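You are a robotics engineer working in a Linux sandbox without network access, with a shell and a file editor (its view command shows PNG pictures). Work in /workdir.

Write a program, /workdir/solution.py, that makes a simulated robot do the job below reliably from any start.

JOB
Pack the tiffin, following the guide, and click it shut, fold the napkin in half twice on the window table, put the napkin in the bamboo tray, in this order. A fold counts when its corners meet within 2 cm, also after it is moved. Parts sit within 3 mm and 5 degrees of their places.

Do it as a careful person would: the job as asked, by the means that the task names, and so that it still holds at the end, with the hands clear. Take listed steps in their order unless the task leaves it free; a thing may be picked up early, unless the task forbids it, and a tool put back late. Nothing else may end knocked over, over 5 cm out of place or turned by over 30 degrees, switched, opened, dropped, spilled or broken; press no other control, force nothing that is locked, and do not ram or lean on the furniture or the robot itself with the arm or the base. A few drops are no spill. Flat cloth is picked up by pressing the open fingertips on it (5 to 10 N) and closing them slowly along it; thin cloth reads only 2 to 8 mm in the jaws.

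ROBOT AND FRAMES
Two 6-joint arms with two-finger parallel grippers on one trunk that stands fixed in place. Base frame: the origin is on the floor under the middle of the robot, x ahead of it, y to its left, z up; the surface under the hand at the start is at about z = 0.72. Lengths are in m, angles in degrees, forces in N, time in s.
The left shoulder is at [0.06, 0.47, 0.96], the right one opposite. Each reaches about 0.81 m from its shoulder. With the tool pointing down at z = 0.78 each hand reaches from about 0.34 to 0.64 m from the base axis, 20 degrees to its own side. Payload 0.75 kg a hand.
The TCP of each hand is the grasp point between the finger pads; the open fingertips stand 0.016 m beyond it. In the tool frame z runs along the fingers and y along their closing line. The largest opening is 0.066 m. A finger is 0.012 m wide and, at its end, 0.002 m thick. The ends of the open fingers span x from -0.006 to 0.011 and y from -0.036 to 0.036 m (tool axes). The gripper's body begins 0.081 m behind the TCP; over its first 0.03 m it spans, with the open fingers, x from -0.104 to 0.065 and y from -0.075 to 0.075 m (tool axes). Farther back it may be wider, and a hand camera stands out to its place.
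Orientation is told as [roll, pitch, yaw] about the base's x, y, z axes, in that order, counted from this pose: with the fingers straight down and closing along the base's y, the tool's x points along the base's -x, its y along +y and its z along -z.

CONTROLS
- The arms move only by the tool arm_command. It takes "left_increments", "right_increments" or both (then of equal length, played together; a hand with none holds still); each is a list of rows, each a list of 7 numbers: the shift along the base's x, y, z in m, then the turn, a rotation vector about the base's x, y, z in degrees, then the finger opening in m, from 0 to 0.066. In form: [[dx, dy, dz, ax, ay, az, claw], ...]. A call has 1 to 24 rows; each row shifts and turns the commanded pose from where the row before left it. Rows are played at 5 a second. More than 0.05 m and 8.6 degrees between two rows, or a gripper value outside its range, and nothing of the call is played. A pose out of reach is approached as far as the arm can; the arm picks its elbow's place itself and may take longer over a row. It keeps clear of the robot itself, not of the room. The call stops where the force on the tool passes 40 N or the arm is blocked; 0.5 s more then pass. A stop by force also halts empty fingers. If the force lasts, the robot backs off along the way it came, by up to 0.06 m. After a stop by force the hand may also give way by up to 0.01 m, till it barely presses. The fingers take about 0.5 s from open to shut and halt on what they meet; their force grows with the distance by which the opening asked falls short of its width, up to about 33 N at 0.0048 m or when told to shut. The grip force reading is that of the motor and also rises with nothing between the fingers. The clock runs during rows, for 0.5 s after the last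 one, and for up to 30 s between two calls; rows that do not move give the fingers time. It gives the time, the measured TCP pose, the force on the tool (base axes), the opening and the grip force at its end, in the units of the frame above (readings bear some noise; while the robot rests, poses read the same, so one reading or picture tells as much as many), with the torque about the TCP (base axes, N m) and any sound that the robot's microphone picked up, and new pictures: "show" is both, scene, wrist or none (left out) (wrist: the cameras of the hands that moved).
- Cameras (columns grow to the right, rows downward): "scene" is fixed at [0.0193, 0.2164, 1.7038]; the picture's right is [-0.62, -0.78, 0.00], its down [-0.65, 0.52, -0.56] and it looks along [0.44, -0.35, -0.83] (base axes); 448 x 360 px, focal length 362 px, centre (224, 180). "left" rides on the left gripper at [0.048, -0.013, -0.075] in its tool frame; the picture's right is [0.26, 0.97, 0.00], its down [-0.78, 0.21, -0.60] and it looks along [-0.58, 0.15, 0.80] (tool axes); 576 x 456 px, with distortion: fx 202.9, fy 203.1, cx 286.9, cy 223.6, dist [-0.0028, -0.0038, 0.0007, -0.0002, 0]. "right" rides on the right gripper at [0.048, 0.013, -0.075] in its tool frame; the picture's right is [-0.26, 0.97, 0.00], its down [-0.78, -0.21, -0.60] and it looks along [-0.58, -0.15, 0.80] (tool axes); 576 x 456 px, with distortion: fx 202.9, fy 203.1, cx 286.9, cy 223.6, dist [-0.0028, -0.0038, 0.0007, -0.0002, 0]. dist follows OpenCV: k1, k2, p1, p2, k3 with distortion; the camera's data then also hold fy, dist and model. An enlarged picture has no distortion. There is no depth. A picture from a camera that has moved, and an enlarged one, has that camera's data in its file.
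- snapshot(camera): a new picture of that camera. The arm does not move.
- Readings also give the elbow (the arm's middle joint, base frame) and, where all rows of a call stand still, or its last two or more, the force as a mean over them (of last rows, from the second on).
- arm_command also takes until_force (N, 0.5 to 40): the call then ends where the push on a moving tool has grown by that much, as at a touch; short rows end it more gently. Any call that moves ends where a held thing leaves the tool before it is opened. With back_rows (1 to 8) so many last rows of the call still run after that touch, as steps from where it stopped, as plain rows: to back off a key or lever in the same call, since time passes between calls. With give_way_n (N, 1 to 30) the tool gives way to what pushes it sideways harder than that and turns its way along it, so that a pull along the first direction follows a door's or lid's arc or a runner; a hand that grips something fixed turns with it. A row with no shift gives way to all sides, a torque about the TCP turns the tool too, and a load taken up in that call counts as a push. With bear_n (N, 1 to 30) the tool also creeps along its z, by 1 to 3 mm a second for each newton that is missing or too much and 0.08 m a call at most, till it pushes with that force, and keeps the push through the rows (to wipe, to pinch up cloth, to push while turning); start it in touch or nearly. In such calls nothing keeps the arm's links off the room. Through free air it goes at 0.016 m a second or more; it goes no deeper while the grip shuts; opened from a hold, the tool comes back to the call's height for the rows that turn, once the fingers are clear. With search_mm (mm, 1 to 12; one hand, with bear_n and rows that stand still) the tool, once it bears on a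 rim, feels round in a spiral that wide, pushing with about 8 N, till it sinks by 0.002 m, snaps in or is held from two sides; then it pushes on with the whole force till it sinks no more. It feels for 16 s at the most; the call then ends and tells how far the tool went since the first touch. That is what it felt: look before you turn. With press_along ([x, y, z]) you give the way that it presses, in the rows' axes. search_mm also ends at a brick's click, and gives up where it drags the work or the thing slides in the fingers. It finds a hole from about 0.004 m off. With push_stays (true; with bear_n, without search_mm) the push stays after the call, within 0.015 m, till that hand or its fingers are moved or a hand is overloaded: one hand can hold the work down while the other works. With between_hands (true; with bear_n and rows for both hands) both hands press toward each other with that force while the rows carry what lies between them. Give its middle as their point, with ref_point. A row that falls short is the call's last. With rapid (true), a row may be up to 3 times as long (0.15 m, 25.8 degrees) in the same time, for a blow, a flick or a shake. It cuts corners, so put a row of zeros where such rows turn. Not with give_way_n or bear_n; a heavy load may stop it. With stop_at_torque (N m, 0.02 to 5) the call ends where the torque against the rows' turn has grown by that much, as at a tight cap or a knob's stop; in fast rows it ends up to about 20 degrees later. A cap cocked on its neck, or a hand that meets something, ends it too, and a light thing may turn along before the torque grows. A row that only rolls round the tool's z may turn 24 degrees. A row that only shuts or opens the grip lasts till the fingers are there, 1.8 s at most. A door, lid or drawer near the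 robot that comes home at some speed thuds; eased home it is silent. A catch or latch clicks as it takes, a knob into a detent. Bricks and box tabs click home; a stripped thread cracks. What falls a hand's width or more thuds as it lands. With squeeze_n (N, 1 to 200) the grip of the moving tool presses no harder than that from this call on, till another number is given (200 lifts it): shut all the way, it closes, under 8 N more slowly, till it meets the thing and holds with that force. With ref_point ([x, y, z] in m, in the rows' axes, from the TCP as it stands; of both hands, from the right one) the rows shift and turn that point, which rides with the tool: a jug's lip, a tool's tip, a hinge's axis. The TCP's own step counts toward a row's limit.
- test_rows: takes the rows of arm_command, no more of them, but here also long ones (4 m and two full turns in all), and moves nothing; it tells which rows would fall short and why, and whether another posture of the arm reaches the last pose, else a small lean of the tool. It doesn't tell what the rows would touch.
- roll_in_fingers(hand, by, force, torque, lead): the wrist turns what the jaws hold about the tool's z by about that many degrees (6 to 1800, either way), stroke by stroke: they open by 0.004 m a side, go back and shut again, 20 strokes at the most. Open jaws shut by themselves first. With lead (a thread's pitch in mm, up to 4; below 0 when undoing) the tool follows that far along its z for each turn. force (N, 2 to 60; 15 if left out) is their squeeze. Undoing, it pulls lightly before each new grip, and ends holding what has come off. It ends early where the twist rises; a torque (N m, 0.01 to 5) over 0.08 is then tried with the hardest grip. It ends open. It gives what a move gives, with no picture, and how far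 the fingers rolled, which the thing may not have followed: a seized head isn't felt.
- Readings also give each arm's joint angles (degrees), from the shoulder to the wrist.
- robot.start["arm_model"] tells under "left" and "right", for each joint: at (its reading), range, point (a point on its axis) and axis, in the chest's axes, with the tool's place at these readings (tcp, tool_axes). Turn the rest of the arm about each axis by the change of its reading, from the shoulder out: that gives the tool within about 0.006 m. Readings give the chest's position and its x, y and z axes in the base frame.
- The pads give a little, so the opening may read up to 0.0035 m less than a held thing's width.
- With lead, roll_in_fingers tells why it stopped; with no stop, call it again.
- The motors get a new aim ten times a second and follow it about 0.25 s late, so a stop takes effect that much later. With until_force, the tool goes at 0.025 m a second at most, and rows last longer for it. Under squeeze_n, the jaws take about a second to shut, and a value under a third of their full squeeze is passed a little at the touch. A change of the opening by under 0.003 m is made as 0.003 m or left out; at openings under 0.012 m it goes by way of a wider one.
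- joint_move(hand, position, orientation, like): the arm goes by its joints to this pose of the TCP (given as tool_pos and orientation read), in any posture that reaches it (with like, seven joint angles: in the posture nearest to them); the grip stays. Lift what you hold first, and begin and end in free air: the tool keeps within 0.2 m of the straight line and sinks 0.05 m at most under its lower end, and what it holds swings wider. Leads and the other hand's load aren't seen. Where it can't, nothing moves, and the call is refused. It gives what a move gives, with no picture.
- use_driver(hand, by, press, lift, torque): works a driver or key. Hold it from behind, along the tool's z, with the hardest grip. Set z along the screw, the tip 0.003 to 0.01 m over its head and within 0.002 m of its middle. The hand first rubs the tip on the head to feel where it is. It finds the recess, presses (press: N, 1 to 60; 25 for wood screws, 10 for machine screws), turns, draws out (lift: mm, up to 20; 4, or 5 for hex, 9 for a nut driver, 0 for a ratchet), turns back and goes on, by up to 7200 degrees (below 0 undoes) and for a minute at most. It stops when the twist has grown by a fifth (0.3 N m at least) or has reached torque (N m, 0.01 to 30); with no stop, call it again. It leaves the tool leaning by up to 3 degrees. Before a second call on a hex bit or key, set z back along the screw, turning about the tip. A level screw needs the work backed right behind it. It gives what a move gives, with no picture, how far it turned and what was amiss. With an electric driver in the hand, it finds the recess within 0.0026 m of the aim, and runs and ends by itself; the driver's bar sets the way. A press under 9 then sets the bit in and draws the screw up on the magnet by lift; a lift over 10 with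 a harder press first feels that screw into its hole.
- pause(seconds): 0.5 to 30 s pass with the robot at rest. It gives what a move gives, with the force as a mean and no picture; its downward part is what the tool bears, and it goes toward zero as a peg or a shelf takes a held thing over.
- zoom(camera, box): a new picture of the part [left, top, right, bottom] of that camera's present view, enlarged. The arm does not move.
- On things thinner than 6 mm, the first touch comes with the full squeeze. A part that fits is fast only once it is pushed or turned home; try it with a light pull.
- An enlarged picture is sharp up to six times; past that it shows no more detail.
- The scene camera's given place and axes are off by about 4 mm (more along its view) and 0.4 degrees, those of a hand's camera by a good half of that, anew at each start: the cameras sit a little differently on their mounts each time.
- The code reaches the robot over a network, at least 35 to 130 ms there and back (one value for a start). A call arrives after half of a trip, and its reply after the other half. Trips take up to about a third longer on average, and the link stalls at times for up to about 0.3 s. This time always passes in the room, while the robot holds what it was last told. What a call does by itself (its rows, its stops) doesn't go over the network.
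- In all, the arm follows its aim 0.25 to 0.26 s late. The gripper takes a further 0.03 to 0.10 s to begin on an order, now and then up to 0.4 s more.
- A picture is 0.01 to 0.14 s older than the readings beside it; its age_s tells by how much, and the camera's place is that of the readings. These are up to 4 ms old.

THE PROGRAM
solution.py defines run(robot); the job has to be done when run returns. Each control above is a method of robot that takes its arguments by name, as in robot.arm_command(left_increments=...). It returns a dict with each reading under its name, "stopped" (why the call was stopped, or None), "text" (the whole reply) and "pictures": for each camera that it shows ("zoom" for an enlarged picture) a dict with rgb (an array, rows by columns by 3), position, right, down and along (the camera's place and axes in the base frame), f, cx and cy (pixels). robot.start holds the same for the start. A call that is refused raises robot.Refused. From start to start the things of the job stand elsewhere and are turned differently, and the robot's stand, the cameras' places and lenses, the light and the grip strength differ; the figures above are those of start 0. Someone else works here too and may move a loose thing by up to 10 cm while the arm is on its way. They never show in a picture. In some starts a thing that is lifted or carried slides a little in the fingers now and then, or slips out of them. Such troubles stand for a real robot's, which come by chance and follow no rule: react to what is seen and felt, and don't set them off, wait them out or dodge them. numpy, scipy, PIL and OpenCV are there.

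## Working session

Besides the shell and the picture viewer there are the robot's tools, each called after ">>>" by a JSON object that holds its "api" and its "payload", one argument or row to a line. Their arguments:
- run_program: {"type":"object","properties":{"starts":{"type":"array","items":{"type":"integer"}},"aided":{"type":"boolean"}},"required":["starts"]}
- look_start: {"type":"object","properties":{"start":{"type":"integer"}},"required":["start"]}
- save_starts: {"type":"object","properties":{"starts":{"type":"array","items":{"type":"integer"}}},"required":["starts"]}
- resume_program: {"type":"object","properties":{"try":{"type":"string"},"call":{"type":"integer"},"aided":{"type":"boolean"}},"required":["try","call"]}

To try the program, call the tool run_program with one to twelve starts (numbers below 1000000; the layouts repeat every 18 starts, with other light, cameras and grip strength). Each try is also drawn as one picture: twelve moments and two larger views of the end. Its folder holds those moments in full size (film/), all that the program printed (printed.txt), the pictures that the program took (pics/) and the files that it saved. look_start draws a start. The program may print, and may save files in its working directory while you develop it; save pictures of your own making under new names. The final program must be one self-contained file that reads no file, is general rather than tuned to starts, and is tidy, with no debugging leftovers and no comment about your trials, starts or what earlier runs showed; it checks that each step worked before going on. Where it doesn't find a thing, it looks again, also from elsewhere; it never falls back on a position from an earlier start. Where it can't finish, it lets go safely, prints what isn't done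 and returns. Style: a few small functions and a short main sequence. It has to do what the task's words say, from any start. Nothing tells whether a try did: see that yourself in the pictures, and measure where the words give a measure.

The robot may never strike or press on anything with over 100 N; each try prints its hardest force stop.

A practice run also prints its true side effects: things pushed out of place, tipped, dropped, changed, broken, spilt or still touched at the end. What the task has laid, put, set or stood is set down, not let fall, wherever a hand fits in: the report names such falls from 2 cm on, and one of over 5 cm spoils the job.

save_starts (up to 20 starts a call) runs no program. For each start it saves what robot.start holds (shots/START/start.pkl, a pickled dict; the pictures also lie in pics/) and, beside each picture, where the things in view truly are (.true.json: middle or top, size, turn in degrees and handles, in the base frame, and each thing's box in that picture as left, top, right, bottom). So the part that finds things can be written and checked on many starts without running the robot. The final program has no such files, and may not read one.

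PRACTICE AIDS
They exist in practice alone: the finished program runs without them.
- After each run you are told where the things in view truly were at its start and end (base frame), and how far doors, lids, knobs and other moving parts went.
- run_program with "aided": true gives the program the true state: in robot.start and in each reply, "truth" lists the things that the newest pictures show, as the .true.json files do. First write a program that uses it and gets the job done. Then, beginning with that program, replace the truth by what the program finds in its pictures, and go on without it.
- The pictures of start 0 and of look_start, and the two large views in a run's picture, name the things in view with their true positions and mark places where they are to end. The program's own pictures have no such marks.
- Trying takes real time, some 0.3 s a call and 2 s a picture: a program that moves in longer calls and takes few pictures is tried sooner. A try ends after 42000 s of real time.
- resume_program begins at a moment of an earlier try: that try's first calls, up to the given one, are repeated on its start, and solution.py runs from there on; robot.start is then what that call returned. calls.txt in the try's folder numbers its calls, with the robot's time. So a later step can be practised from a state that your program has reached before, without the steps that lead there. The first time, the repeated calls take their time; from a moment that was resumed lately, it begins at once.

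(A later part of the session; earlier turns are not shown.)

View /workdir/runs/188_start220/m.png

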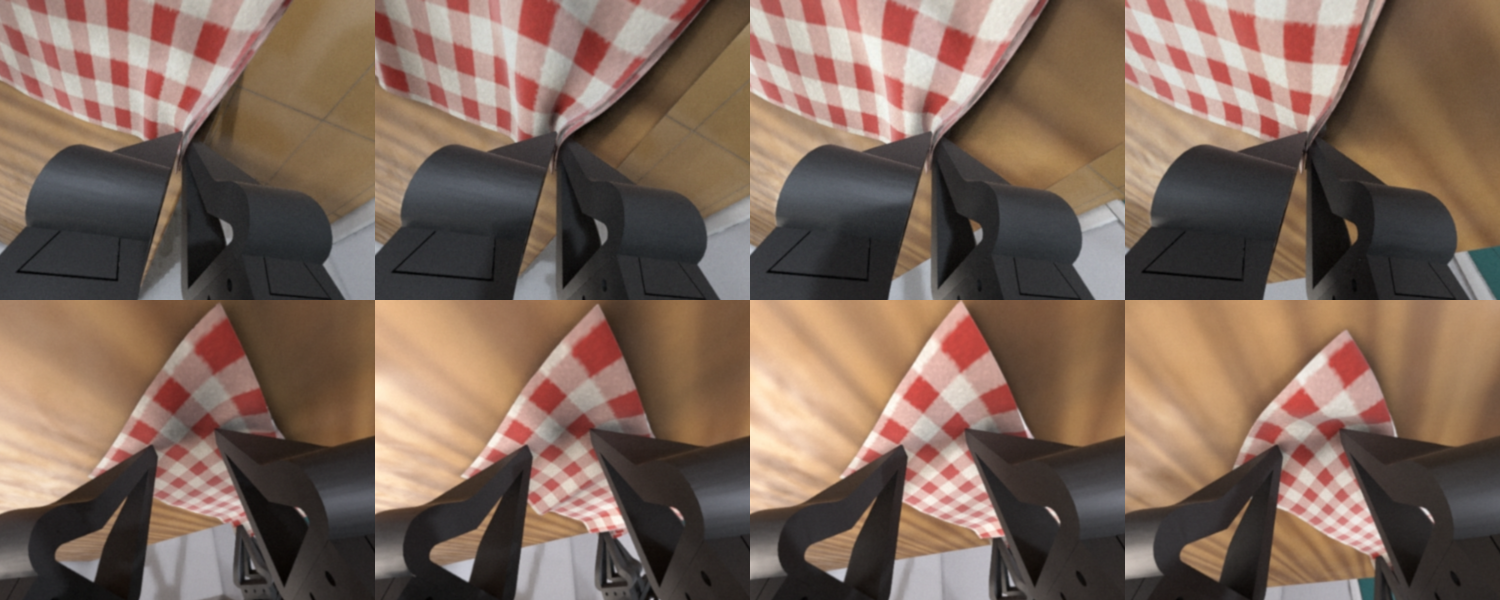

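```bash
cd /workdir; cat > t82.py <<'EOF'
TAUT,FORCE,ROWS=0,4,6
def run(robot):
    F=open('/workdir/from.txt').read().strip(); d=resumed(robot,F); L,R=d.L,d.R; left,right=L,R; R.opening=.04; print(TAUT,FORCE,ROWS,end=': ')
    def log():
        d.look(R); c=corners(d); a=unit(at(c[2]-c[3],0)); print('%d/%d/%d'%(mm(a@(c[1]-c[2])),mm(a@(R.tip-mine(d,c[2]))),mm(gap(L.tip,R.tip))),end=' ')
    near=d.board[0]-TABLE_EDGE; goal=beside(np.array([max(near + 0.02, 0.295), 0.108, 0]), SECOND_WAY, 0, -NAPKIN / 2)
    ends = {right: (beside(goal, SECOND_WAY, 0.23, 0.075), hand_pose(np.pi / 2, 0.1, np.pi / 2)),
            left: (beside(goal, SECOND_WAY, STUB, INSET), hand_pose(SECOND_WAY + np.pi / 2, 0.25, SECOND_WAY))}
    starts = {arm: (arm.tip, arm.rot) for arm in ends}
    for shares in zip((0.25, 0.5, 0.75, 1, 1),(.25-TAUT,.5-TAUT,.75-TAUT,1-TAUT,1)):
        rows = {}
        for share,(arm, (tip, rot)) in zip(shares,starts.items()):
            pos, rot = tip_pose(tip + share * (ends[arm][0] - tip), turn(share * turn_between(rot, ends[arm][1])) @ rot)
            rows[arm] = [[*at(pos - arm.pos, 0) / ROWS, *np.degrees(turn_between(arm.rot, rot)) / ROWS, arm.opening]] * ROWS
        play(rows, **dict(PRESS,bear_n=FORCE)); log()
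EOF
echo "[dict(TAUT=.08),dict(FORCE=2),dict(ROWS=14)]" > var.txt; echo 0 > k.txt; cat t_common.py t_h.py t_tif.py t82.py > t.py; ./build.sh t.py
```

```text
(no output)
```

>>> {"api": "resume_program", "payload": {
  "try": "181_start220",
  "call": 562,
  "aided": true
}}

```text
start 220: the program ran to its end; ended at 708 s after 11 calls; force stops 0; side effects: tf napkin is still touched; picture: runs/189_start220/film.png
truly, at the start (base frame, m): yellow rice tin middle [0.528, -0.429, 0.752], turned -90.0 degrees; roti roll middle [0.309, -0.409, 0.739], turned 97.0 degrees; roti roll middle [0.431, -0.532, 0.739], turned -172.0 degrees; roti roll middle [0.412, -0.43, 0.739], turned 0.0 degrees; laddoo sweet middle [0.498, -0.219, 0.747], turned -90.0 degrees; laddoo sweet middle [0.498, -0.294, 0.747], turned -90.0 degrees; laddoo sweet middle [0.593, -0.217, 0.747], turned 163.0 degrees; laddoo sweet middle [0.593, -0.297, 0.747], turned -177.0 degrees; red tiffin tin middle [0.333, -0.567, 0.752], turned -90.0 degrees; green tiffin tin middle [0.419, -0.693, 0.755], turned -90.0 degrees; tiffin lid middle [0.518, -0.579, 0.744], turned -90.0 degrees; napkin middle [0.361, 0.124, 0.72], its own corners [[0.215, 0.247, 0.721], [0.236, -0.013, 0.721], [0.498, 0.005, 0.721], [0.477, 0.264, 0.722]], 100% lying open; window table top [0.605, -0.45, 0.72], turned -90.0 degrees; tray top [0.364, -0.257, 0.733], turned -90.0 degrees; bamboo tray middle [0.364, -0.257, 0.739], turned -90.0 degrees; blue board middle [0.433, -0.455, 0.724], turned -90.0 degrees
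truly, at the end (base frame, m): yellow rice tin middle [0.534, -0.427, 0.752], turned -90.0 degrees; red tiffin tin middle [0.534, -0.427, 0.792], turned -87.0 degrees; green tiffin tin middle [0.534, -0.427, 0.835], turned -90.0 degrees; tiffin lid middle [0.534, -0.427, 0.871], turned -90.0 degrees; napkin middle [0.419, 0.031, 0.725], its own corners [[0.411, 0.158, 0.747], [0.517, -0.022, 0.721], [0.534, -0.041, 0.721], [0.417, 0.161, 0.744]], 44% lying open; window table top [0.605, -0.45, 0.72], turned -90.0 degrees; tray top [0.364, -0.257, 0.733], turned -90.0 degrees; bamboo tray middle [0.364, -0.257, 0.739], turned -90.0 degrees; blue board middle [0.433, -0.455, 0.724], turned -90.0 degrees
0.08 4 6: -8/-32/202 -28/-36/212 -29/-31/217 -23/-10/232 -25/-13/227
```

>>> {"api": "resume_program", "payload": {
  "try": "181_start220",
  "call": 562,
  "aided": true
}}

```text
start 220: the program ran to its end; ended at 708 s after 11 calls; force stops 0; side effects: tf napkin is still touched; picture: runs/190_start220/film.png
truly, at the start (base frame, m): yellow rice tin middle [0.528, -0.429, 0.752], turned -90.0 degrees; roti roll middle [0.309, -0.409, 0.739], turned 97.0 degrees; roti roll middle [0.431, -0.532, 0.739], turned -172.0 degrees; roti roll middle [0.412, -0.43, 0.739], turned 0.0 degrees; laddoo sweet middle [0.498, -0.219, 0.747], turned -90.0 degrees; laddoo sweet middle [0.498, -0.294, 0.747], turned -90.0 degrees; laddoo sweet middle [0.593, -0.217, 0.747], turned 163.0 degrees; laddoo sweet middle [0.593, -0.297, 0.747], turned -177.0 degrees; red tiffin tin middle [0.333, -0.567, 0.752], turned -90.0 degrees; green tiffin tin middle [0.419, -0.693, 0.755], turned -90.0 degrees; tiffin lid middle [0.518, -0.579, 0.744], turned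 -90.0 degrees; napkin middle [0.361, 0.124, 0.72], its own corners [[0.215, 0.247, 0.721], [0.236, -0.013, 0.721], [0.498, 0.005, 0.721], [0.477, 0.264, 0.722]], 100% lying open; window table top [0.605, -0.45, 0.72], turned -90.0 degrees; tray top [0.364, -0.257, 0.733], turned -90.0 degrees; bamboo tray middle [0.364, -0.257, 0.739], turned -90.0 degrees; blue board middle [0.433, -0.455, 0.724], turned -90.0 degrees
truly, at the end (base frame, m): yellow rice tin middle [0.534, -0.427, 0.752], turned -90.0 degrees; red tiffin tin middle [0.534, -0.427, 0.792], turned -87.0 degrees; green tiffin tin middle [0.534, -0.427, 0.835], turned -90.0 degrees; tiffin lid middle [0.534, -0.427, 0.871], turned -90.0 degrees; napkin middle [0.418, 0.028, 0.724], its own corners [[0.41, 0.154, 0.747], [0.518, -0.027, 0.721], [0.535, -0.048, 0.721], [0.416, 0.157, 0.744]], 46% lying open; window table top [0.605, -0.45, 0.72], turned -90.0 degrees; tray top [0.364, -0.257, 0.733], turned -90.0 degrees; bamboo tray middle [0.364, -0.257, 0.739], turned -90.0 degrees; blue board middle [0.433, -0.455, 0.724], turned -90.0 degrees
0 2 6: -1/-32/193 -17/-35/204 -23/-35/207 -27/-19/224 -27/-20/224
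```

>>> {"api": "resume_program", "payload": {
  "try": "181_start220",
  "call": 562,
  "aided": true
}}

```text
start 220: the program ran to its end; ended at 716 s after 11 calls; force stops 0; side effects: tf napkin is still touched; picture: runs/191_start220/film.png
truly, at the start (base frame, m): yellow rice tin middle [0.528, -0.429, 0.752], turned -90.0 degrees; roti roll middle [0.309, -0.409, 0.739], turned 97.0 degrees; roti roll middle [0.431, -0.532, 0.739], turned -172.0 degrees; roti roll middle [0.412, -0.43, 0.739], turned 0.0 degrees; laddoo sweet middle [0.498, -0.219, 0.747], turned -90.0 degrees; laddoo sweet middle [0.498, -0.294, 0.747], turned -90.0 degrees; laddoo sweet middle [0.593, -0.217, 0.747], turned 163.0 degrees; laddoo sweet middle [0.593, -0.297, 0.747], turned -177.0 degrees; red tiffin tin middle [0.333, -0.567, 0.752], turned -90.0 degrees; green tiffin tin middle [0.419, -0.693, 0.755], turned -90.0 degrees; tiffin lid middle [0.518, -0.579, 0.744], turned -90.0 degrees; napkin middle [0.361, 0.124, 0.72], its own corners [[0.215, 0.247, 0.721], [0.236, -0.013, 0.721], [0.498, 0.005, 0.721], [0.477, 0.264, 0.722]], 100% lying open; window table top [0.605, -0.45, 0.72], turned -90.0 degrees; tray top [0.364, -0.257, 0.733], turned -90.0 degrees; bamboo tray middle [0.364, -0.257, 0.739], turned -90.0 degrees; blue board middle [0.433, -0.455, 0.724], turned -90.0 degrees
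truly, at the end (base frame, m): yellow rice tin middle [0.534, -0.427, 0.752], turned -90.0 degrees; red tiffin tin middle [0.534, -0.427, 0.792], turned -87.0 degrees; green tiffin tin middle [0.534, -0.427, 0.835], turned -90.0 degrees; tiffin lid middle [0.534, -0.427, 0.871], turned -90.0 degrees; napkin middle [0.418, 0.028, 0.724], its own corners [[0.41, 0.153, 0.747], [0.52, -0.028, 0.721], [0.536, -0.048, 0.721], [0.416, 0.156, 0.744]], 48% lying open; window table top [0.605, -0.45, 0.72], turned -90.0 degrees; tray top [0.364, -0.257, 0.733], turned -90.0 degrees; bamboo tray middle [0.364, -0.257, 0.739], turned -90.0 degrees; blue board middle [0.433, -0.455, 0.724], turned -90.0 degrees
0 4 14: -3/-33/194 -13/-35/201 -23/-34/208 -25/-22/222 -25/-22/221
```

```bash
cd /workdir; sed -i 's/^TAUT,FORCE,ROWS=0,4,6/TAUT,FORCE,ROWS,PRE=0,4,6,0/; s/print(TAUT,FORCE,ROWS,end/print(TAUT,FORCE,ROWS,PRE,end/; s/^    starts = {arm/    if PRE: play({R:[[0]*6+[.04]]*6},**dict(PRESS,bear_n=PRE)); print("z",mm(R.tip[2],1),end=" ")\n    starts = {arm/' t82.py
echo "[dict(FORCE=9,PRE=9),dict(FORCE=14,PRE=14)]" > var.txt; echo 0 > k.txt; cat t_common.py t_h.py t_tif.py t82.py > t.py; ./build.sh t.py
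```

```text
(no output)
```

>>> {"api": "resume_program", "payload": {
  "try": "181_start220",
  "call": 562,
  "aided": true
}}

```text
start 220: the program ran to its end; ended at 710 s after 12 calls; force stops 0; side effects: tf napkin is still touched; picture: runs/192_start220/film.png
truly, at the start (base frame, m): yellow rice tin middle [0.528, -0.429, 0.752], turned -90.0 degrees; roti roll middle [0.309, -0.409, 0.739], turned 97.0 degrees; roti roll middle [0.431, -0.532, 0.739], turned -172.0 degrees; roti roll middle [0.412, -0.43, 0.739], turned 0.0 degrees; laddoo sweet middle [0.498, -0.219, 0.747], turned -90.0 degrees; laddoo sweet middle [0.498, -0.294, 0.747], turned -90.0 degrees; laddoo sweet middle [0.593, -0.217, 0.747], turned 163.0 degrees; laddoo sweet middle [0.593, -0.297, 0.747], turned -177.0 degrees; red tiffin tin middle [0.333, -0.567, 0.752], turned -90.0 degrees; green tiffin tin middle [0.419, -0.693, 0.755], turned -90.0 degrees; tiffin lid middle [0.518, -0.579, 0.744], turned -90.0 degrees; napkin middle [0.361, 0.124, 0.72], its own corners [[0.215, 0.247, 0.721], [0.236, -0.013, 0.721], [0.498, 0.005, 0.721], [0.477, 0.264, 0.722]], 100% lying open; window table top [0.605, -0.45, 0.72], turned -90.0 degrees; tray top [0.364, -0.257, 0.733], turned -90.0 degrees; bamboo tray middle [0.364, -0.257, 0.739], turned -90.0 degrees; blue board middle [0.433, -0.455, 0.724], turned -90.0 degrees
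truly, at the end (base frame, m): yellow rice tin middle [0.534, -0.427, 0.752], turned -90.0 degrees; red tiffin tin middle [0.534, -0.427, 0.792], turned -87.0 degrees; green tiffin tin middle [0.534, -0.427, 0.835], turned -90.0 degrees; tiffin lid middle [0.534, -0.427, 0.871], turned -90.0 degrees; napkin middle [0.416, 0.027, 0.723], its own corners [[0.409, 0.152, 0.746], [0.519, -0.029, 0.721], [0.537, -0.051, 0.721], [0.415, 0.154, 0.743]], 50% lying open; window table top [0.605, -0.45, 0.72], turned -90.0 degrees; tray top [0.364, -0.257, 0.733], turned -90.0 degrees; bamboo tray middle [0.364, -0.257, 0.739], turned -90.0 degrees; blue board middle [0.433, -0.455, 0.724], turned -90.0 degrees
0 9 6 9: z 723.3 -2/-32/192 -12/-35/201 -24/-34/209 -29/-31/216 -28/-29/216
```

```bash
cd /workdir && ./final.sh && python3 unused.py; wc solution.py; diff solution.py old/final_181.py
```

```text
0
1865 solution.py
undefined []
unused globals []
long 6 163
 1865 12317 94255 solution.py
184c184
<         return q if self.spare(q) > margin and q[4] > 0.09 else None
---
>         return q if self.spare(q) > margin and q[4] > 0.15 else None
198c198
<         q = self.posture(pos, rot, 0.0)
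---
>         q = self.posture(pos, rot, 0.02)
886c886
<             and all(bench.arm.posture(*step, 0.01) is not None for step in way))
---
>             and all(bench.arm.posture(*step, 0.02) is not None for step in way))
919c919
<     yaws = thing.yaw + np.arange(2) * np.pi if thing.kind == "roti" else bearing(thing.pos - arm.shoulder) + np.arange(20) * np.pi / 10
---
>     yaws = thing.yaw + np.arange(0, 2 * np.pi, np.pi if thing.kind == "roti" else np.pi / 10)
```

```bash
cd /workdir && cp solution.py old/final_193.py
```

```text
(no output)
```

>>> {"api": "run_program", "payload": {
  "starts": [228,229,230,231,232,233,234,235,236,243]
}}

```text
start 228: the program ran to its end; ended at 992 s after 723 calls; force stops 0; side effects: none; picture: runs/193_start228/film.png
truly, at the start (base frame, m): yellow rice tin middle [0.53, -0.465, 0.752], turned -90.0 degrees; roti roll middle [0.294, -0.465, 0.739], turned 0.0 degrees; roti roll middle [0.354, -0.465, 0.739], turned 0.0 degrees; roti roll middle [0.414, -0.465, 0.739], turned 0.0 degrees; laddoo sweet middle [0.501, -0.255, 0.747], turned -90.0 degrees; laddoo sweet middle [0.501, -0.33, 0.747], turned -90.0 degrees; laddoo sweet middle [0.558, -0.212, 0.747], turned 65.0 degrees; laddoo sweet middle [0.587, -0.304, 0.747], turned -101.0 degrees; red tiffin tin middle [0.335, -0.602, 0.752], turned -90.0 degrees; green tiffin tin middle [0.42, -0.728, 0.755], turned -90.0 degrees; tiffin lid middle [0.52, -0.615, 0.744], turned -90.0 degrees; napkin middle [0.392, 0.16, 0.72], its own corners [[0.261, 0.299, 0.721], [0.253, 0.039, 0.721], [0.516, 0.027, 0.721], [0.524, 0.287, 0.722]], 100% lying open; window table top [0.605, -0.45, 0.72], turned -90.0 degrees; tray top [0.367, -0.292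, 0.733], turned -90.0 degrees; blue board middle [0.435, -0.49, 0.724], turned -90.0 degrees; bamboo tray middle [0.367, -0.292, 0.739], turned -90.0 degrees
truly, at the end (base frame, m): yellow rice tin middle [0.515, -0.472, 0.752], turned -93.0 degrees; red tiffin tin middle [0.515, -0.472, 0.792], turned -93.0 degrees; green tiffin tin middle [0.515, -0.472, 0.835], turned -93.0 degrees; tiffin lid middle [0.515, -0.472, 0.871], turned -90.0 degrees; napkin middle [0.374, -0.285, 0.737], its own corners [[0.307, -0.227, 0.734], [0.323, -0.219, 0.734], [0.326, -0.218, 0.735], [0.313, -0.221, 0.735]], 28% lying open; window table top [0.605, -0.45, 0.72], turned -90.0 degrees; tray top [0.367, -0.292, 0.733], turned -90.0 degrees; bamboo tray middle [0.367, -0.292, 0.739], turned -90.0 degrees; blue board middle [0.435, -0.49, 0.724], turned -90.0 degrees

start 229: the program ran to its end; ended at 964 s after 722 calls; force stops 0; side effects: none; picture: runs/193_start229/film.png
truly, at the start (base frame, m): yellow rice tin middle [0.53, -0.465, 0.752], turned -90.0 degrees; roti roll middle [0.294, -0.465, 0.739], turned 0.0 degrees; roti roll middle [0.354, -0.465, 0.739], turned 0.0 degrees; roti roll middle [0.398, -0.461, 0.739], turned -180.0 degrees; laddoo sweet middle [0.577, -0.2, 0.747], turned -72.0 degrees; laddoo sweet middle [0.501, -0.33, 0.747], turned -90.0 degrees; laddoo sweet middle [0.569, -0.255, 0.747], turned -90.0 degrees; laddoo sweet middle [0.566, -0.317, 0.747], turned 123.0 degrees; red tiffin tin middle [0.335, -0.602, 0.752], turned -90.0 degrees; green tiffin tin middle [0.42, -0.728, 0.755], turned -90.0 degrees; tiffin lid middle [0.52, -0.615, 0.744], turned -90.0 degrees; napkin middle [0.478, 0.127, 0.72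], its own corners [[0.337, 0.256, 0.721], [0.347, -0.004, 0.721], [0.609, 0.002, 0.721], [0.6, 0.262, 0.722]], 100% lying open; tray top [0.367, -0.292, 0.733], turned -90.0 degrees; bamboo tray middle [0.367, -0.292, 0.739], turned -90.0 degrees; blue board middle [0.435, -0.49, 0.724], turned -90.0 degrees
truly, at the end (base frame, m): yellow rice tin middle [0.533, -0.466, 0.752], turned -90.0 degrees; red tiffin tin middle [0.533, -0.466, 0.792], turned -91.0 degrees; green tiffin tin middle [0.533, -0.466, 0.835], turned -88.0 degrees; tiffin lid middle [0.533, -0.466, 0.871], turned -90.0 degrees; napkin middle [0.378, -0.286, 0.737], its own corners [[0.316, -0.228, 0.736], [0.32, -0.222, 0.734], [0.321, -0.221, 0.734], [0.326, -0.218, 0.736]], 27% lying open; tray top [0.367, -0.292, 0.733], turned -90.0 degrees; bamboo tray middle [0.367, -0.292, 0.739], turned -90.0 degrees; blue board middle [0.435, -0.49, 0.724], turned -90.0 degrees
laddoo: stopped in row 5 (right hand): the held thing left the tool; the commanded pose is now the measured one; trying again

start 230: the program ran to its end; ended at 951 s after 736 calls; force stops 0; side effects: none; picture: runs/193_start230/film.png
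truly, at the start (base frame, m): yellow rice tin middle [0.58, -0.415, 0.752], turned -90.0 degrees; roti roll middle [0.344, -0.415, 0.739], turned 0.0 degrees; roti roll middle [0.401, -0.389, 0.739], turned -38.0 degrees; roti roll middle [0.464, -0.415, 0.739], turned 0.0 degrees; laddoo sweet middle [0.551, -0.205, 0.747], turned -90.0 degrees; laddoo sweet middle [0.551, -0.28, 0.747], turned -90.0 degrees; laddoo sweet middle [0.622, -0.187, 0.747], turned -172.0 degrees; laddoo sweet middle [0.607, -0.252, 0.747], turned 122.0 degrees; red tiffin tin middle [0.385, -0.552, 0.752], turned -90.0 degrees; green tiffin tin middle [0.47, -0.678, 0.755], turned -90.0 degrees; tiffin lid middle [0.57, -0.565, 0.744], turned -90.0 degrees; napkin middle [0.516, 0.141, 0.72], its own corners [[0.357, 0.246, 0.721], [0.407, -0.009, 0.721], [0.666, 0.039, 0.721], [0.615, 0.294, 0.722]], 100% lying open; window table top [0.655, -0.4, 0.72], turned -90.0 degrees; tray top [0.417, -0.242, 0.733], turned -90.0 degrees; bamboo tray middle [0.417, -0.242, 0.739], turned -90.0 degrees; blue board middle [0.485, -0.44, 0.724], turned -90.0 degrees
truly, at the end (base frame, m): yellow rice tin middle [0.587, -0.359, 0.752], turned -88.0 degrees; red tiffin tin middle [0.587, -0.359, 0.792], turned -92.0 degrees; green tiffin tin middle [0.587, -0.359, 0.835], turned -91.0 degrees; tiffin lid middle [0.587, -0.359, 0.871], turned -90.0 degrees; napkin middle [0.419, -0.232, 0.738], its own corners [[0.362, -0.171, 0.737], [0.359, -0.175, 0.734], [0.355, -0.171, 0.735], [0.354, -0.17, 0.736]], 27% lying open; window table top [0.655, -0.4, 0.72], turned -90.0 degrees; tray top [0.417, -0.242, 0.733], turned -90.0 degrees; bamboo tray middle [0.417, -0.242, 0.739], turned -90.0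 degrees; blue board middle [0.485, -0.44, 0.724], turned -90.0 degrees

start 231: the program ran to its end; ended at 1013 s after 788 calls; force stops 0; side effects: none; picture: runs/193_start231/film.png
truly, at the start (base frame, m): yellow rice tin middle [0.58, -0.415, 0.752], turned -90.0 degrees; roti roll middle [0.344, -0.415, 0.739], turned 0.0 degrees; roti roll middle [0.404, -0.443, 0.739], turned 84.0 degrees; roti roll middle [0.464, -0.415, 0.739], turned 0.0 degrees; laddoo sweet middle [0.631, -0.101, 0.737], turned -37.0 degrees; laddoo sweet middle [0.551, -0.28, 0.747], turned -90.0 degrees; laddoo sweet middle [0.547, -0.199, 0.747], turned -94.0 degrees; laddoo sweet middle [0.606, -0.213, 0.747], turned -109.0 degrees; red tiffin tin middle [0.385, -0.552, 0.752], turned -90.0 degrees; green tiffin tin middle [0.47, -0.678, 0.755], turned -90.0 degrees; tiffin lid middle [0.57, -0.565, 0.744], turned -90.0 degrees; napkin middle [0.506, 0.154, 0.72], its own corners [[0.379, 0.296, 0.721], [0.364, 0.037, 0.721], [0.626, 0.018, 0.721], [0.641, 0.277, 0.722]], 100% lying open; tray top [0.41, -0.215, 0.733], turned 88.0 degrees; bamboo tray middle [0.41, -0.215, 0.739], turned 88.0 degrees; blue board middle [0.485, -0.44, 0.724], turned -90.0 degrees
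truly, at the end (base frame, m): yellow rice tin middle [0.582, -0.412, 0.752], turned -91.0 degrees; red tiffin tin middle [0.582, -0.412, 0.792], turned -90.0 degrees; green tiffin tin middle [0.582, -0.412, 0.835], turned -92.0 degrees; tiffin lid middle [0.582, -0.412, 0.871], turned -90.0 degrees; napkin middle [0.409, -0.216, 0.737], its own corners [[0.343, -0.162, 0.736], [0.343, -0.169, 0.734], [0.346, -0.151, 0.734], [0.348, -0.153, 0.736]], 27% lying open; tray top [0.41, -0.215, 0.733], turned 88.0 degrees; bamboo tray middle [0.41, -0.215, 0.739], turned 88.0 degrees; blue board middle [0.485, -0.44, 0.724], turned -90.0 degrees

start 232: the program ran to its end; ended at 912 s after 693 calls; force stops 0; side effects: none; picture: runs/193_start232/film.png
truly, at the start (base frame, m): yellow rice tin middle [0.526, -0.457, 0.752], turned -180.0 degrees; roti roll middle [0.296, -0.444, 0.739], turned 0.0 degrees; roti roll middle [0.356, -0.445, 0.739], turned 0.0 degrees; roti roll middle [0.41, -0.427, 0.739], turned 27.0 degrees; laddoo sweet middle [0.54, -0.228, 0.747], turned -100.0 degrees; laddoo sweet middle [0.504, -0.311, 0.747], turned -90.0 degrees; laddoo sweet middle [0.597, -0.216, 0.747], turned 10.0 degrees; laddoo sweet middle [0.563, -0.353, 0.747], turned -152.0 degrees; red tiffin tin middle [0.336, -0.581, 0.752], turned -90.0 degrees; green tiffin tin middle [0.42, -0.708, 0.755], turned -90.0 degrees; tiffin lid middle [0.521, -0.596, 0.744], turned -90.0 degrees; napkin middle [0.43, 0.123, 0.72], its own corners [[0.311, 0.272, 0.721], [0.281, 0.014, 0.721], [0.542, -0.019, 0.721], [0.571, 0.239, 0.722]], 100% lying open; tray top [0.37, -0.272, 0.733], turned -90.0 degrees; bamboo tray middle [0.37, -0.272,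 0.739], turned -90.0 degrees; blue board middle [0.437, -0.47, 0.724], turned -90.0 degrees
truly, at the end (base frame, m): yellow rice tin middle [0.528, -0.457, 0.752], turned -179.0 degrees; red tiffin tin middle [0.528, -0.457, 0.792], turned -90.0 degrees; green tiffin tin middle [0.528, -0.457, 0.835], turned -91.0 degrees; tiffin lid middle [0.528, -0.457, 0.871], turned -91.0 degrees; napkin middle [0.375, -0.272, 0.737], its own corners [[0.315, -0.209, 0.735], [0.318, -0.211, 0.734], [0.317, -0.21, 0.735], [0.321, -0.203, 0.735]], 26% lying open; tray top [0.37, -0.272, 0.733], turned -90.0 degrees; bamboo tray middle [0.37, -0.272, 0.739], turned -90.0 degrees; blue board middle [0.437, -0.47, 0.724], turned -90.0 degrees

start 233: the program ran to its end; ended at 983 s after 722 calls; force stops 0; side effects: none; picture: runs/193_start233/film.png
truly, at the start (base frame, m): yellow rice tin middle [0.53, -0.465, 0.752], turned -90.0 degrees; roti roll middle [0.294, -0.465, 0.739], turned 0.0 degrees; roti roll middle [0.354, -0.465, 0.739], turned 0.0 degrees; roti roll middle [0.414, -0.465, 0.739], turned 0.0 degrees; laddoo sweet middle [0.501, -0.255, 0.747], turned -90.0 degrees; laddoo sweet middle [0.497, -0.363, 0.747], turned 170.0 degrees; laddoo sweet middle [0.578, -0.21, 0.747], turned 98.0 degrees; laddoo sweet middle [0.572, -0.277, 0.747], turned 101.0 degrees; red tiffin tin middle [0.335, -0.602, 0.752], turned -90.0 degrees; green tiffin tin middle [0.42, -0.728, 0.755], turned -90.0 degrees; tiffin lid middle [0.52, -0.615, 0.744], turned -90.0 degrees; napkin middle [0.355, 0.082, 0.72], its own corners [[0.226, 0.223, 0.721], [0.214, -0.037, 0.721], [0.477, -0.052, 0.721], [0.488, 0.207, 0.722]], 100% lying open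; tray top [0.367, -0.292, 0.733], turned -90.0 degrees; bamboo tray middle [0.367, -0.292, 0.739], turned -90.0 degrees; blue board middle [0.435, -0.49, 0.724], turned -90.0 degrees
truly, at the end (base frame, m): yellow rice tin middle [0.535, -0.464, 0.752], turned -90.0 degrees; red tiffin tin middle [0.535, -0.464, 0.792], turned -90.0 degrees; green tiffin tin middle [0.535, -0.464, 0.835], turned -89.0 degrees; tiffin lid middle [0.535, -0.464, 0.871], turned -90.0 degrees; napkin middle [0.376, -0.283, 0.737], its own corners [[0.305, -0.235, 0.736], [0.31, -0.227, 0.734], [0.31, -0.227, 0.735], [0.312, -0.227, 0.736]], 26% lying open; tray top [0.367, -0.292, 0.733], turned -90.0 degrees; bamboo tray middle [0.367, -0.292, 0.739], turned -90.0 degrees; blue board middle [0.435, -0.49, 0.724], turned -90.0 degrees
laddoo: stopped in row 4 (right hand): the held thing left the tool; the commanded pose is now the measured one; trying again

start 234: the program ran to its end; ended at 877 s after 648 calls; force stops 0; side effects: none; picture: runs/193_start234/film.png
truly, at the start (base frame, m): yellow rice tin middle [0.53, -0.465, 0.752], turned -90.0 degrees; roti roll middle [0.294, -0.465, 0.739], turned 0.0 degrees; roti roll middle [0.437, -0.562, 0.739], turned -176.0 degrees; roti roll middle [0.414, -0.465, 0.739], turned 0.0 degrees; laddoo sweet middle [0.501, -0.255, 0.747], turned -90.0 degrees; laddoo sweet middle [0.496, -0.31, 0.747], turned 172.0 degrees; laddoo sweet middle [0.563, -0.206, 0.747], turned -82.0 degrees; laddoo sweet middle [0.587, -0.339, 0.747], turned 156.0 degrees; red tiffin tin middle [0.335, -0.602, 0.752], turned -90.0 degrees; green tiffin tin middle [0.42, -0.728, 0.755], turned -90.0 degrees; tiffin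 lid middle [0.52, -0.615, 0.744], turned -90.0 degrees; napkin middle [0.421, 0.065, 0.72], its own corners [[0.334, 0.235, 0.721], [0.253, -0.012, 0.721], [0.502, -0.097, 0.721], [0.582, 0.15, 0.722]], 100% lying open; window table top [0.605, -0.45, 0.72], turned -90.0 degrees; tray top [0.367, -0.292, 0.733], turned -90.0 degrees; bamboo tray middle [0.367, -0.292, 0.739], turned -90.0 degrees; blue board middle [0.435, -0.49, 0.724], turned -90.0 degrees
truly, at the end (base frame, m): yellow rice tin middle [0.531, -0.462, 0.752], turned -90.0 degrees; red tiffin tin middle [0.531, -0.462, 0.792], turned -90.0 degrees; green tiffin tin middle [0.531, -0.462, 0.835], turned -87.0 degrees; tiffin lid middle [0.531, -0.462, 0.871], turned -90.0 degrees; napkin middle [0.371, -0.288, 0.737], its own corners [[0.308, -0.231, 0.736], [0.31, -0.228, 0.734], [0.311, -0.225, 0.734], [0.313, -0.225, 0.736]], 27% lying open; window table top [0.605, -0.45, 0.72], turned -90.0 degrees; tray top [0.367, -0.292, 0.733], turned -90.0 degrees; bamboo tray middle [0.367, -0.292, 0.739], turned -90.0 degrees; blue board middle [0.435, -0.49, 0.724], turned -90.0 degrees

start 235: the program ran to its end; ended at 1073 s after 881 calls; force stops 0; side effects: none; picture: runs/193_start235/film.png
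truly, at the start (base frame, m): yellow rice tin middle [0.578, -0.412, 0.752], turned -90.0 degrees; roti roll middle [0.342, -0.412, 0.739], turned 0.0 degrees; roti roll middle [0.402, -0.412, 0.739], turned 0.0 degrees; roti roll middle [0.455, -0.423, 0.739], turned 15.0 degrees; laddoo sweet middle [0.549, -0.202, 0.747], turned -90.0 degrees; laddoo sweet middle [0.549, -0.277, 0.747], turned -90.0 degrees; laddoo sweet middle [0.624, -0.171, 0.747], turned -159.0 degrees; laddoo sweet middle [0.641, -0.255, 0.747], turned -134.0 degrees; red tiffin tin middle [0.383, -0.549, 0.752], turned -90.0 degrees; green tiffin tin middle [0.468, -0.675, 0.755], turned -90.0 degrees; tiffin lid middle [0.568, -0.562, 0.744], turned -90.0 degrees; napkin middle [0.452, 0.172, 0.72], its own corners [[0.339, 0.326, 0.721], [0.299, 0.069, 0.721], [0.558, 0.025, 0.721], [0.598, 0.282, 0.722]], 100% lying open; window table top [0.655, -0.4, 0.72], turned -90.0 degrees; tray top [0.415, -0.239, 0.733], turned -90.0 degrees; bamboo tray middle [0.415, -0.239, 0.739], turned -90.0 degrees; blue board middle [0.483, -0.437, 0.724], turned -90.0 degrees
truly, at the end (base frame, m): yellow rice tin middle [0.56, -0.426, 0.752], turned -92.0 degrees; red tiffin tin middle [0.56, -0.426, 0.792], turned -91.0 degrees; green tiffin tin middle [0.56, -0.426, 0.835], turned -92.0 degrees; tiffin lid middle [0.56, -0.426, 0.871], turned -90.0 degrees; napkin middle [0.417, -0.214, 0.737], its own corners [[0.346, -0.167, 0.735], [0.351, -0.158, 0.734], [0.353, -0.157, 0.734], [0.353, -0.157, 0.736]], 27% lying open; tray top [0.415, -0.239, 0.733], turned -90.0 degrees; bamboo tray middle [0.415, -0.239, 0.739], turned -90.0 degrees; blue board middle [0.483, -0.437, 0.724], turned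 -90.0 degrees

start 236: the program ran to its end; ended at 1055 s after 828 calls; force stops 0; side effects: none; picture: runs/193_start236/film.png
truly, at the start (base frame, m): yellow rice tin middle [0.575, -0.418, 0.752], turned -91.0 degrees; roti roll middle [0.344, -0.376, 0.739], turned 93.0 degrees; roti roll middle [0.358, -0.438, 0.739], turned -47.0 degrees; roti roll middle [0.461, -0.429, 0.739], turned -76.0 degrees; laddoo sweet middle [0.642, -0.199, 0.747], turned -9.0 degrees; laddoo sweet middle [0.549, -0.282, 0.747], turned -91.0 degrees; laddoo sweet middle [0.647, -0.094, 0.736], turned -139.0 degrees; laddoo sweet middle [0.645, -0.27, 0.747], turned 7.0 degrees; red tiffin tin middle [0.377, -0.55, 0.752], turned -91.0 degrees; green tiffin tin middle [0.458, -0.678, 0.755], turned -91.0 degrees; tiffin lid middle [0.561, -0.568, 0.744], turned -91.0 degrees; napkin middle [0.445, 0.134, 0.72], its own corners [[0.276, 0.224, 0.721], [0.351, -0.025, 0.721], [0.604, 0.047, 0.721], [0.529, 0.296, 0.722]], 100% lying open; tray top [0.417, -0.241, 0.733], turned -91.0 degrees; bamboo tray middle [0.417, -0.241, 0.739], turned -91.0 degrees; blue board middle [0.479, -0.441, 0.724], turned -91.0 degrees
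truly, at the end (base frame, m): yellow rice tin middle [0.58, -0.417, 0.752], turned -92.0 degrees; red tiffin tin middle [0.58, -0.417, 0.792], turned -92.0 degrees; green tiffin tin middle [0.58, -0.417, 0.835], turned -92.0 degrees; tiffin lid middle [0.58, -0.417, 0.871], turned -91.0 degrees; napkin middle [0.417, -0.244, 0.737], its own corners [[0.357, -0.186, 0.737], [0.35, -0.189, 0.734], [0.353, -0.185, 0.734], [0.355, -0.184, 0.736]], 27% lying open; tray top [0.417, -0.241, 0.733], turned -91.0 degrees; bamboo tray middle [0.417, -0.241, 0.739], turned -91.0 degrees; blue board middle [0.48, -0.441, 0.724], turned -91.0 degrees

start 243: the program ran to its end; ended at 1159 s after 926 calls; force stops 0; side effects: none; picture: runs/193_start243/film.png
truly, at the start (base frame, m): yellow rice tin middle [0.588, -0.419, 0.752], turned 166.0 degrees; roti roll middle [0.339, -0.383, 0.739], turned 4.0 degrees; roti roll middle [0.419, -0.394, 0.739], turned -11.0 degrees; roti roll middle [0.465, -0.408, 0.739], turned 0.0 degrees; laddoo sweet middle [0.704, -0.141, 0.736], turned 84.0 degrees; laddoo sweet middle [0.553, -0.274, 0.747], turned -90.0 degrees; laddoo sweet middle [0.622, -0.199, 0.747], turned -90.0 degrees; laddoo sweet middle [0.64, -0.269, 0.747], turned -55.0 degrees; red tiffin tin middle [0.385, -0.545, 0.752], turned -90.0 degrees; green tiffin tin middle [0.469, -0.671, 0.755], turned -90.0 degrees; tiffin lid middle [0.57, -0.559, 0.744], turned -90.0 degrees; napkin middle [0.445, 0.154, 0.72], its own corners [[0.348, 0.318, 0.721], [0.282, 0.067, 0.721], [0.536, -0.003, 0.721], [0.601, 0.248, 0.722]], 100% lying open; tray top [0.419, -0.235, 0.733], turned -90.0 degrees; bamboo tray middle [0.419, -0.235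, 0.739], turned -90.0 degrees; blue board middle [0.486, -0.433, 0.724], turned -90.0 degrees
truly, at the end (base frame, m): yellow rice tin middle [0.586, -0.417, 0.752], turned 167.0 degrees; red tiffin tin middle [0.586, -0.417, 0.792], turned -91.0 degrees; green tiffin tin middle [0.586, -0.417, 0.835], turned -89.0 degrees; tiffin lid middle [0.586, -0.417, 0.871], turned -91.0 degrees; napkin middle [0.424, -0.234, 0.737], its own corners [[0.366, -0.17, 0.736], [0.368, -0.169, 0.734], [0.368, -0.169, 0.735], [0.372, -0.166, 0.736]], 26% lying open; tray top [0.42, -0.235, 0.733], turned -90.0 degrees; bamboo tray middle [0.42, -0.235, 0.739], turned -90.0 degrees; blue board middle [0.486, -0.433, 0.724], turned -90.0 degrees
```

```bash
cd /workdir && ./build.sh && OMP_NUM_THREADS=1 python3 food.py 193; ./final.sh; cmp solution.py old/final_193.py
```

```text
0
1865 solution.pymultiprocessing.pool.RemoteTraceback: 
"""
Traceback (most recent call last):
  File "/workdir/food.py", line 6, in one
    bench,V=final_bench(folder); y=bench.search('yellow tin',V,bench.board[:2]+[.02,.05],(.29,.45),[])[0]
                                   ~~~~~~~~~~~~~~~~~~~~~~~~~~~~~~~~~~~~~~~~~~~~~~~~~~~~~~~~~~~~~~~~~~~^^^
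IndexError: list index out of range
"""

The above exception was the direct cause of the following exception:

Traceback (most recent call last):
  File "/workdir/food.py", line 22, in <module>
    with Pool(2) as p: R=p.map(one,sorted(glob.glob('runs/%s_start*'%sys.argv[1])),1)
                         ~~~~~^^^^^^^^^^^^^^^^^^^^^^^^^^^^^^^^^^^^^^^^^^^^^^^^^^^^^^^
IndexError: list index out of range
```

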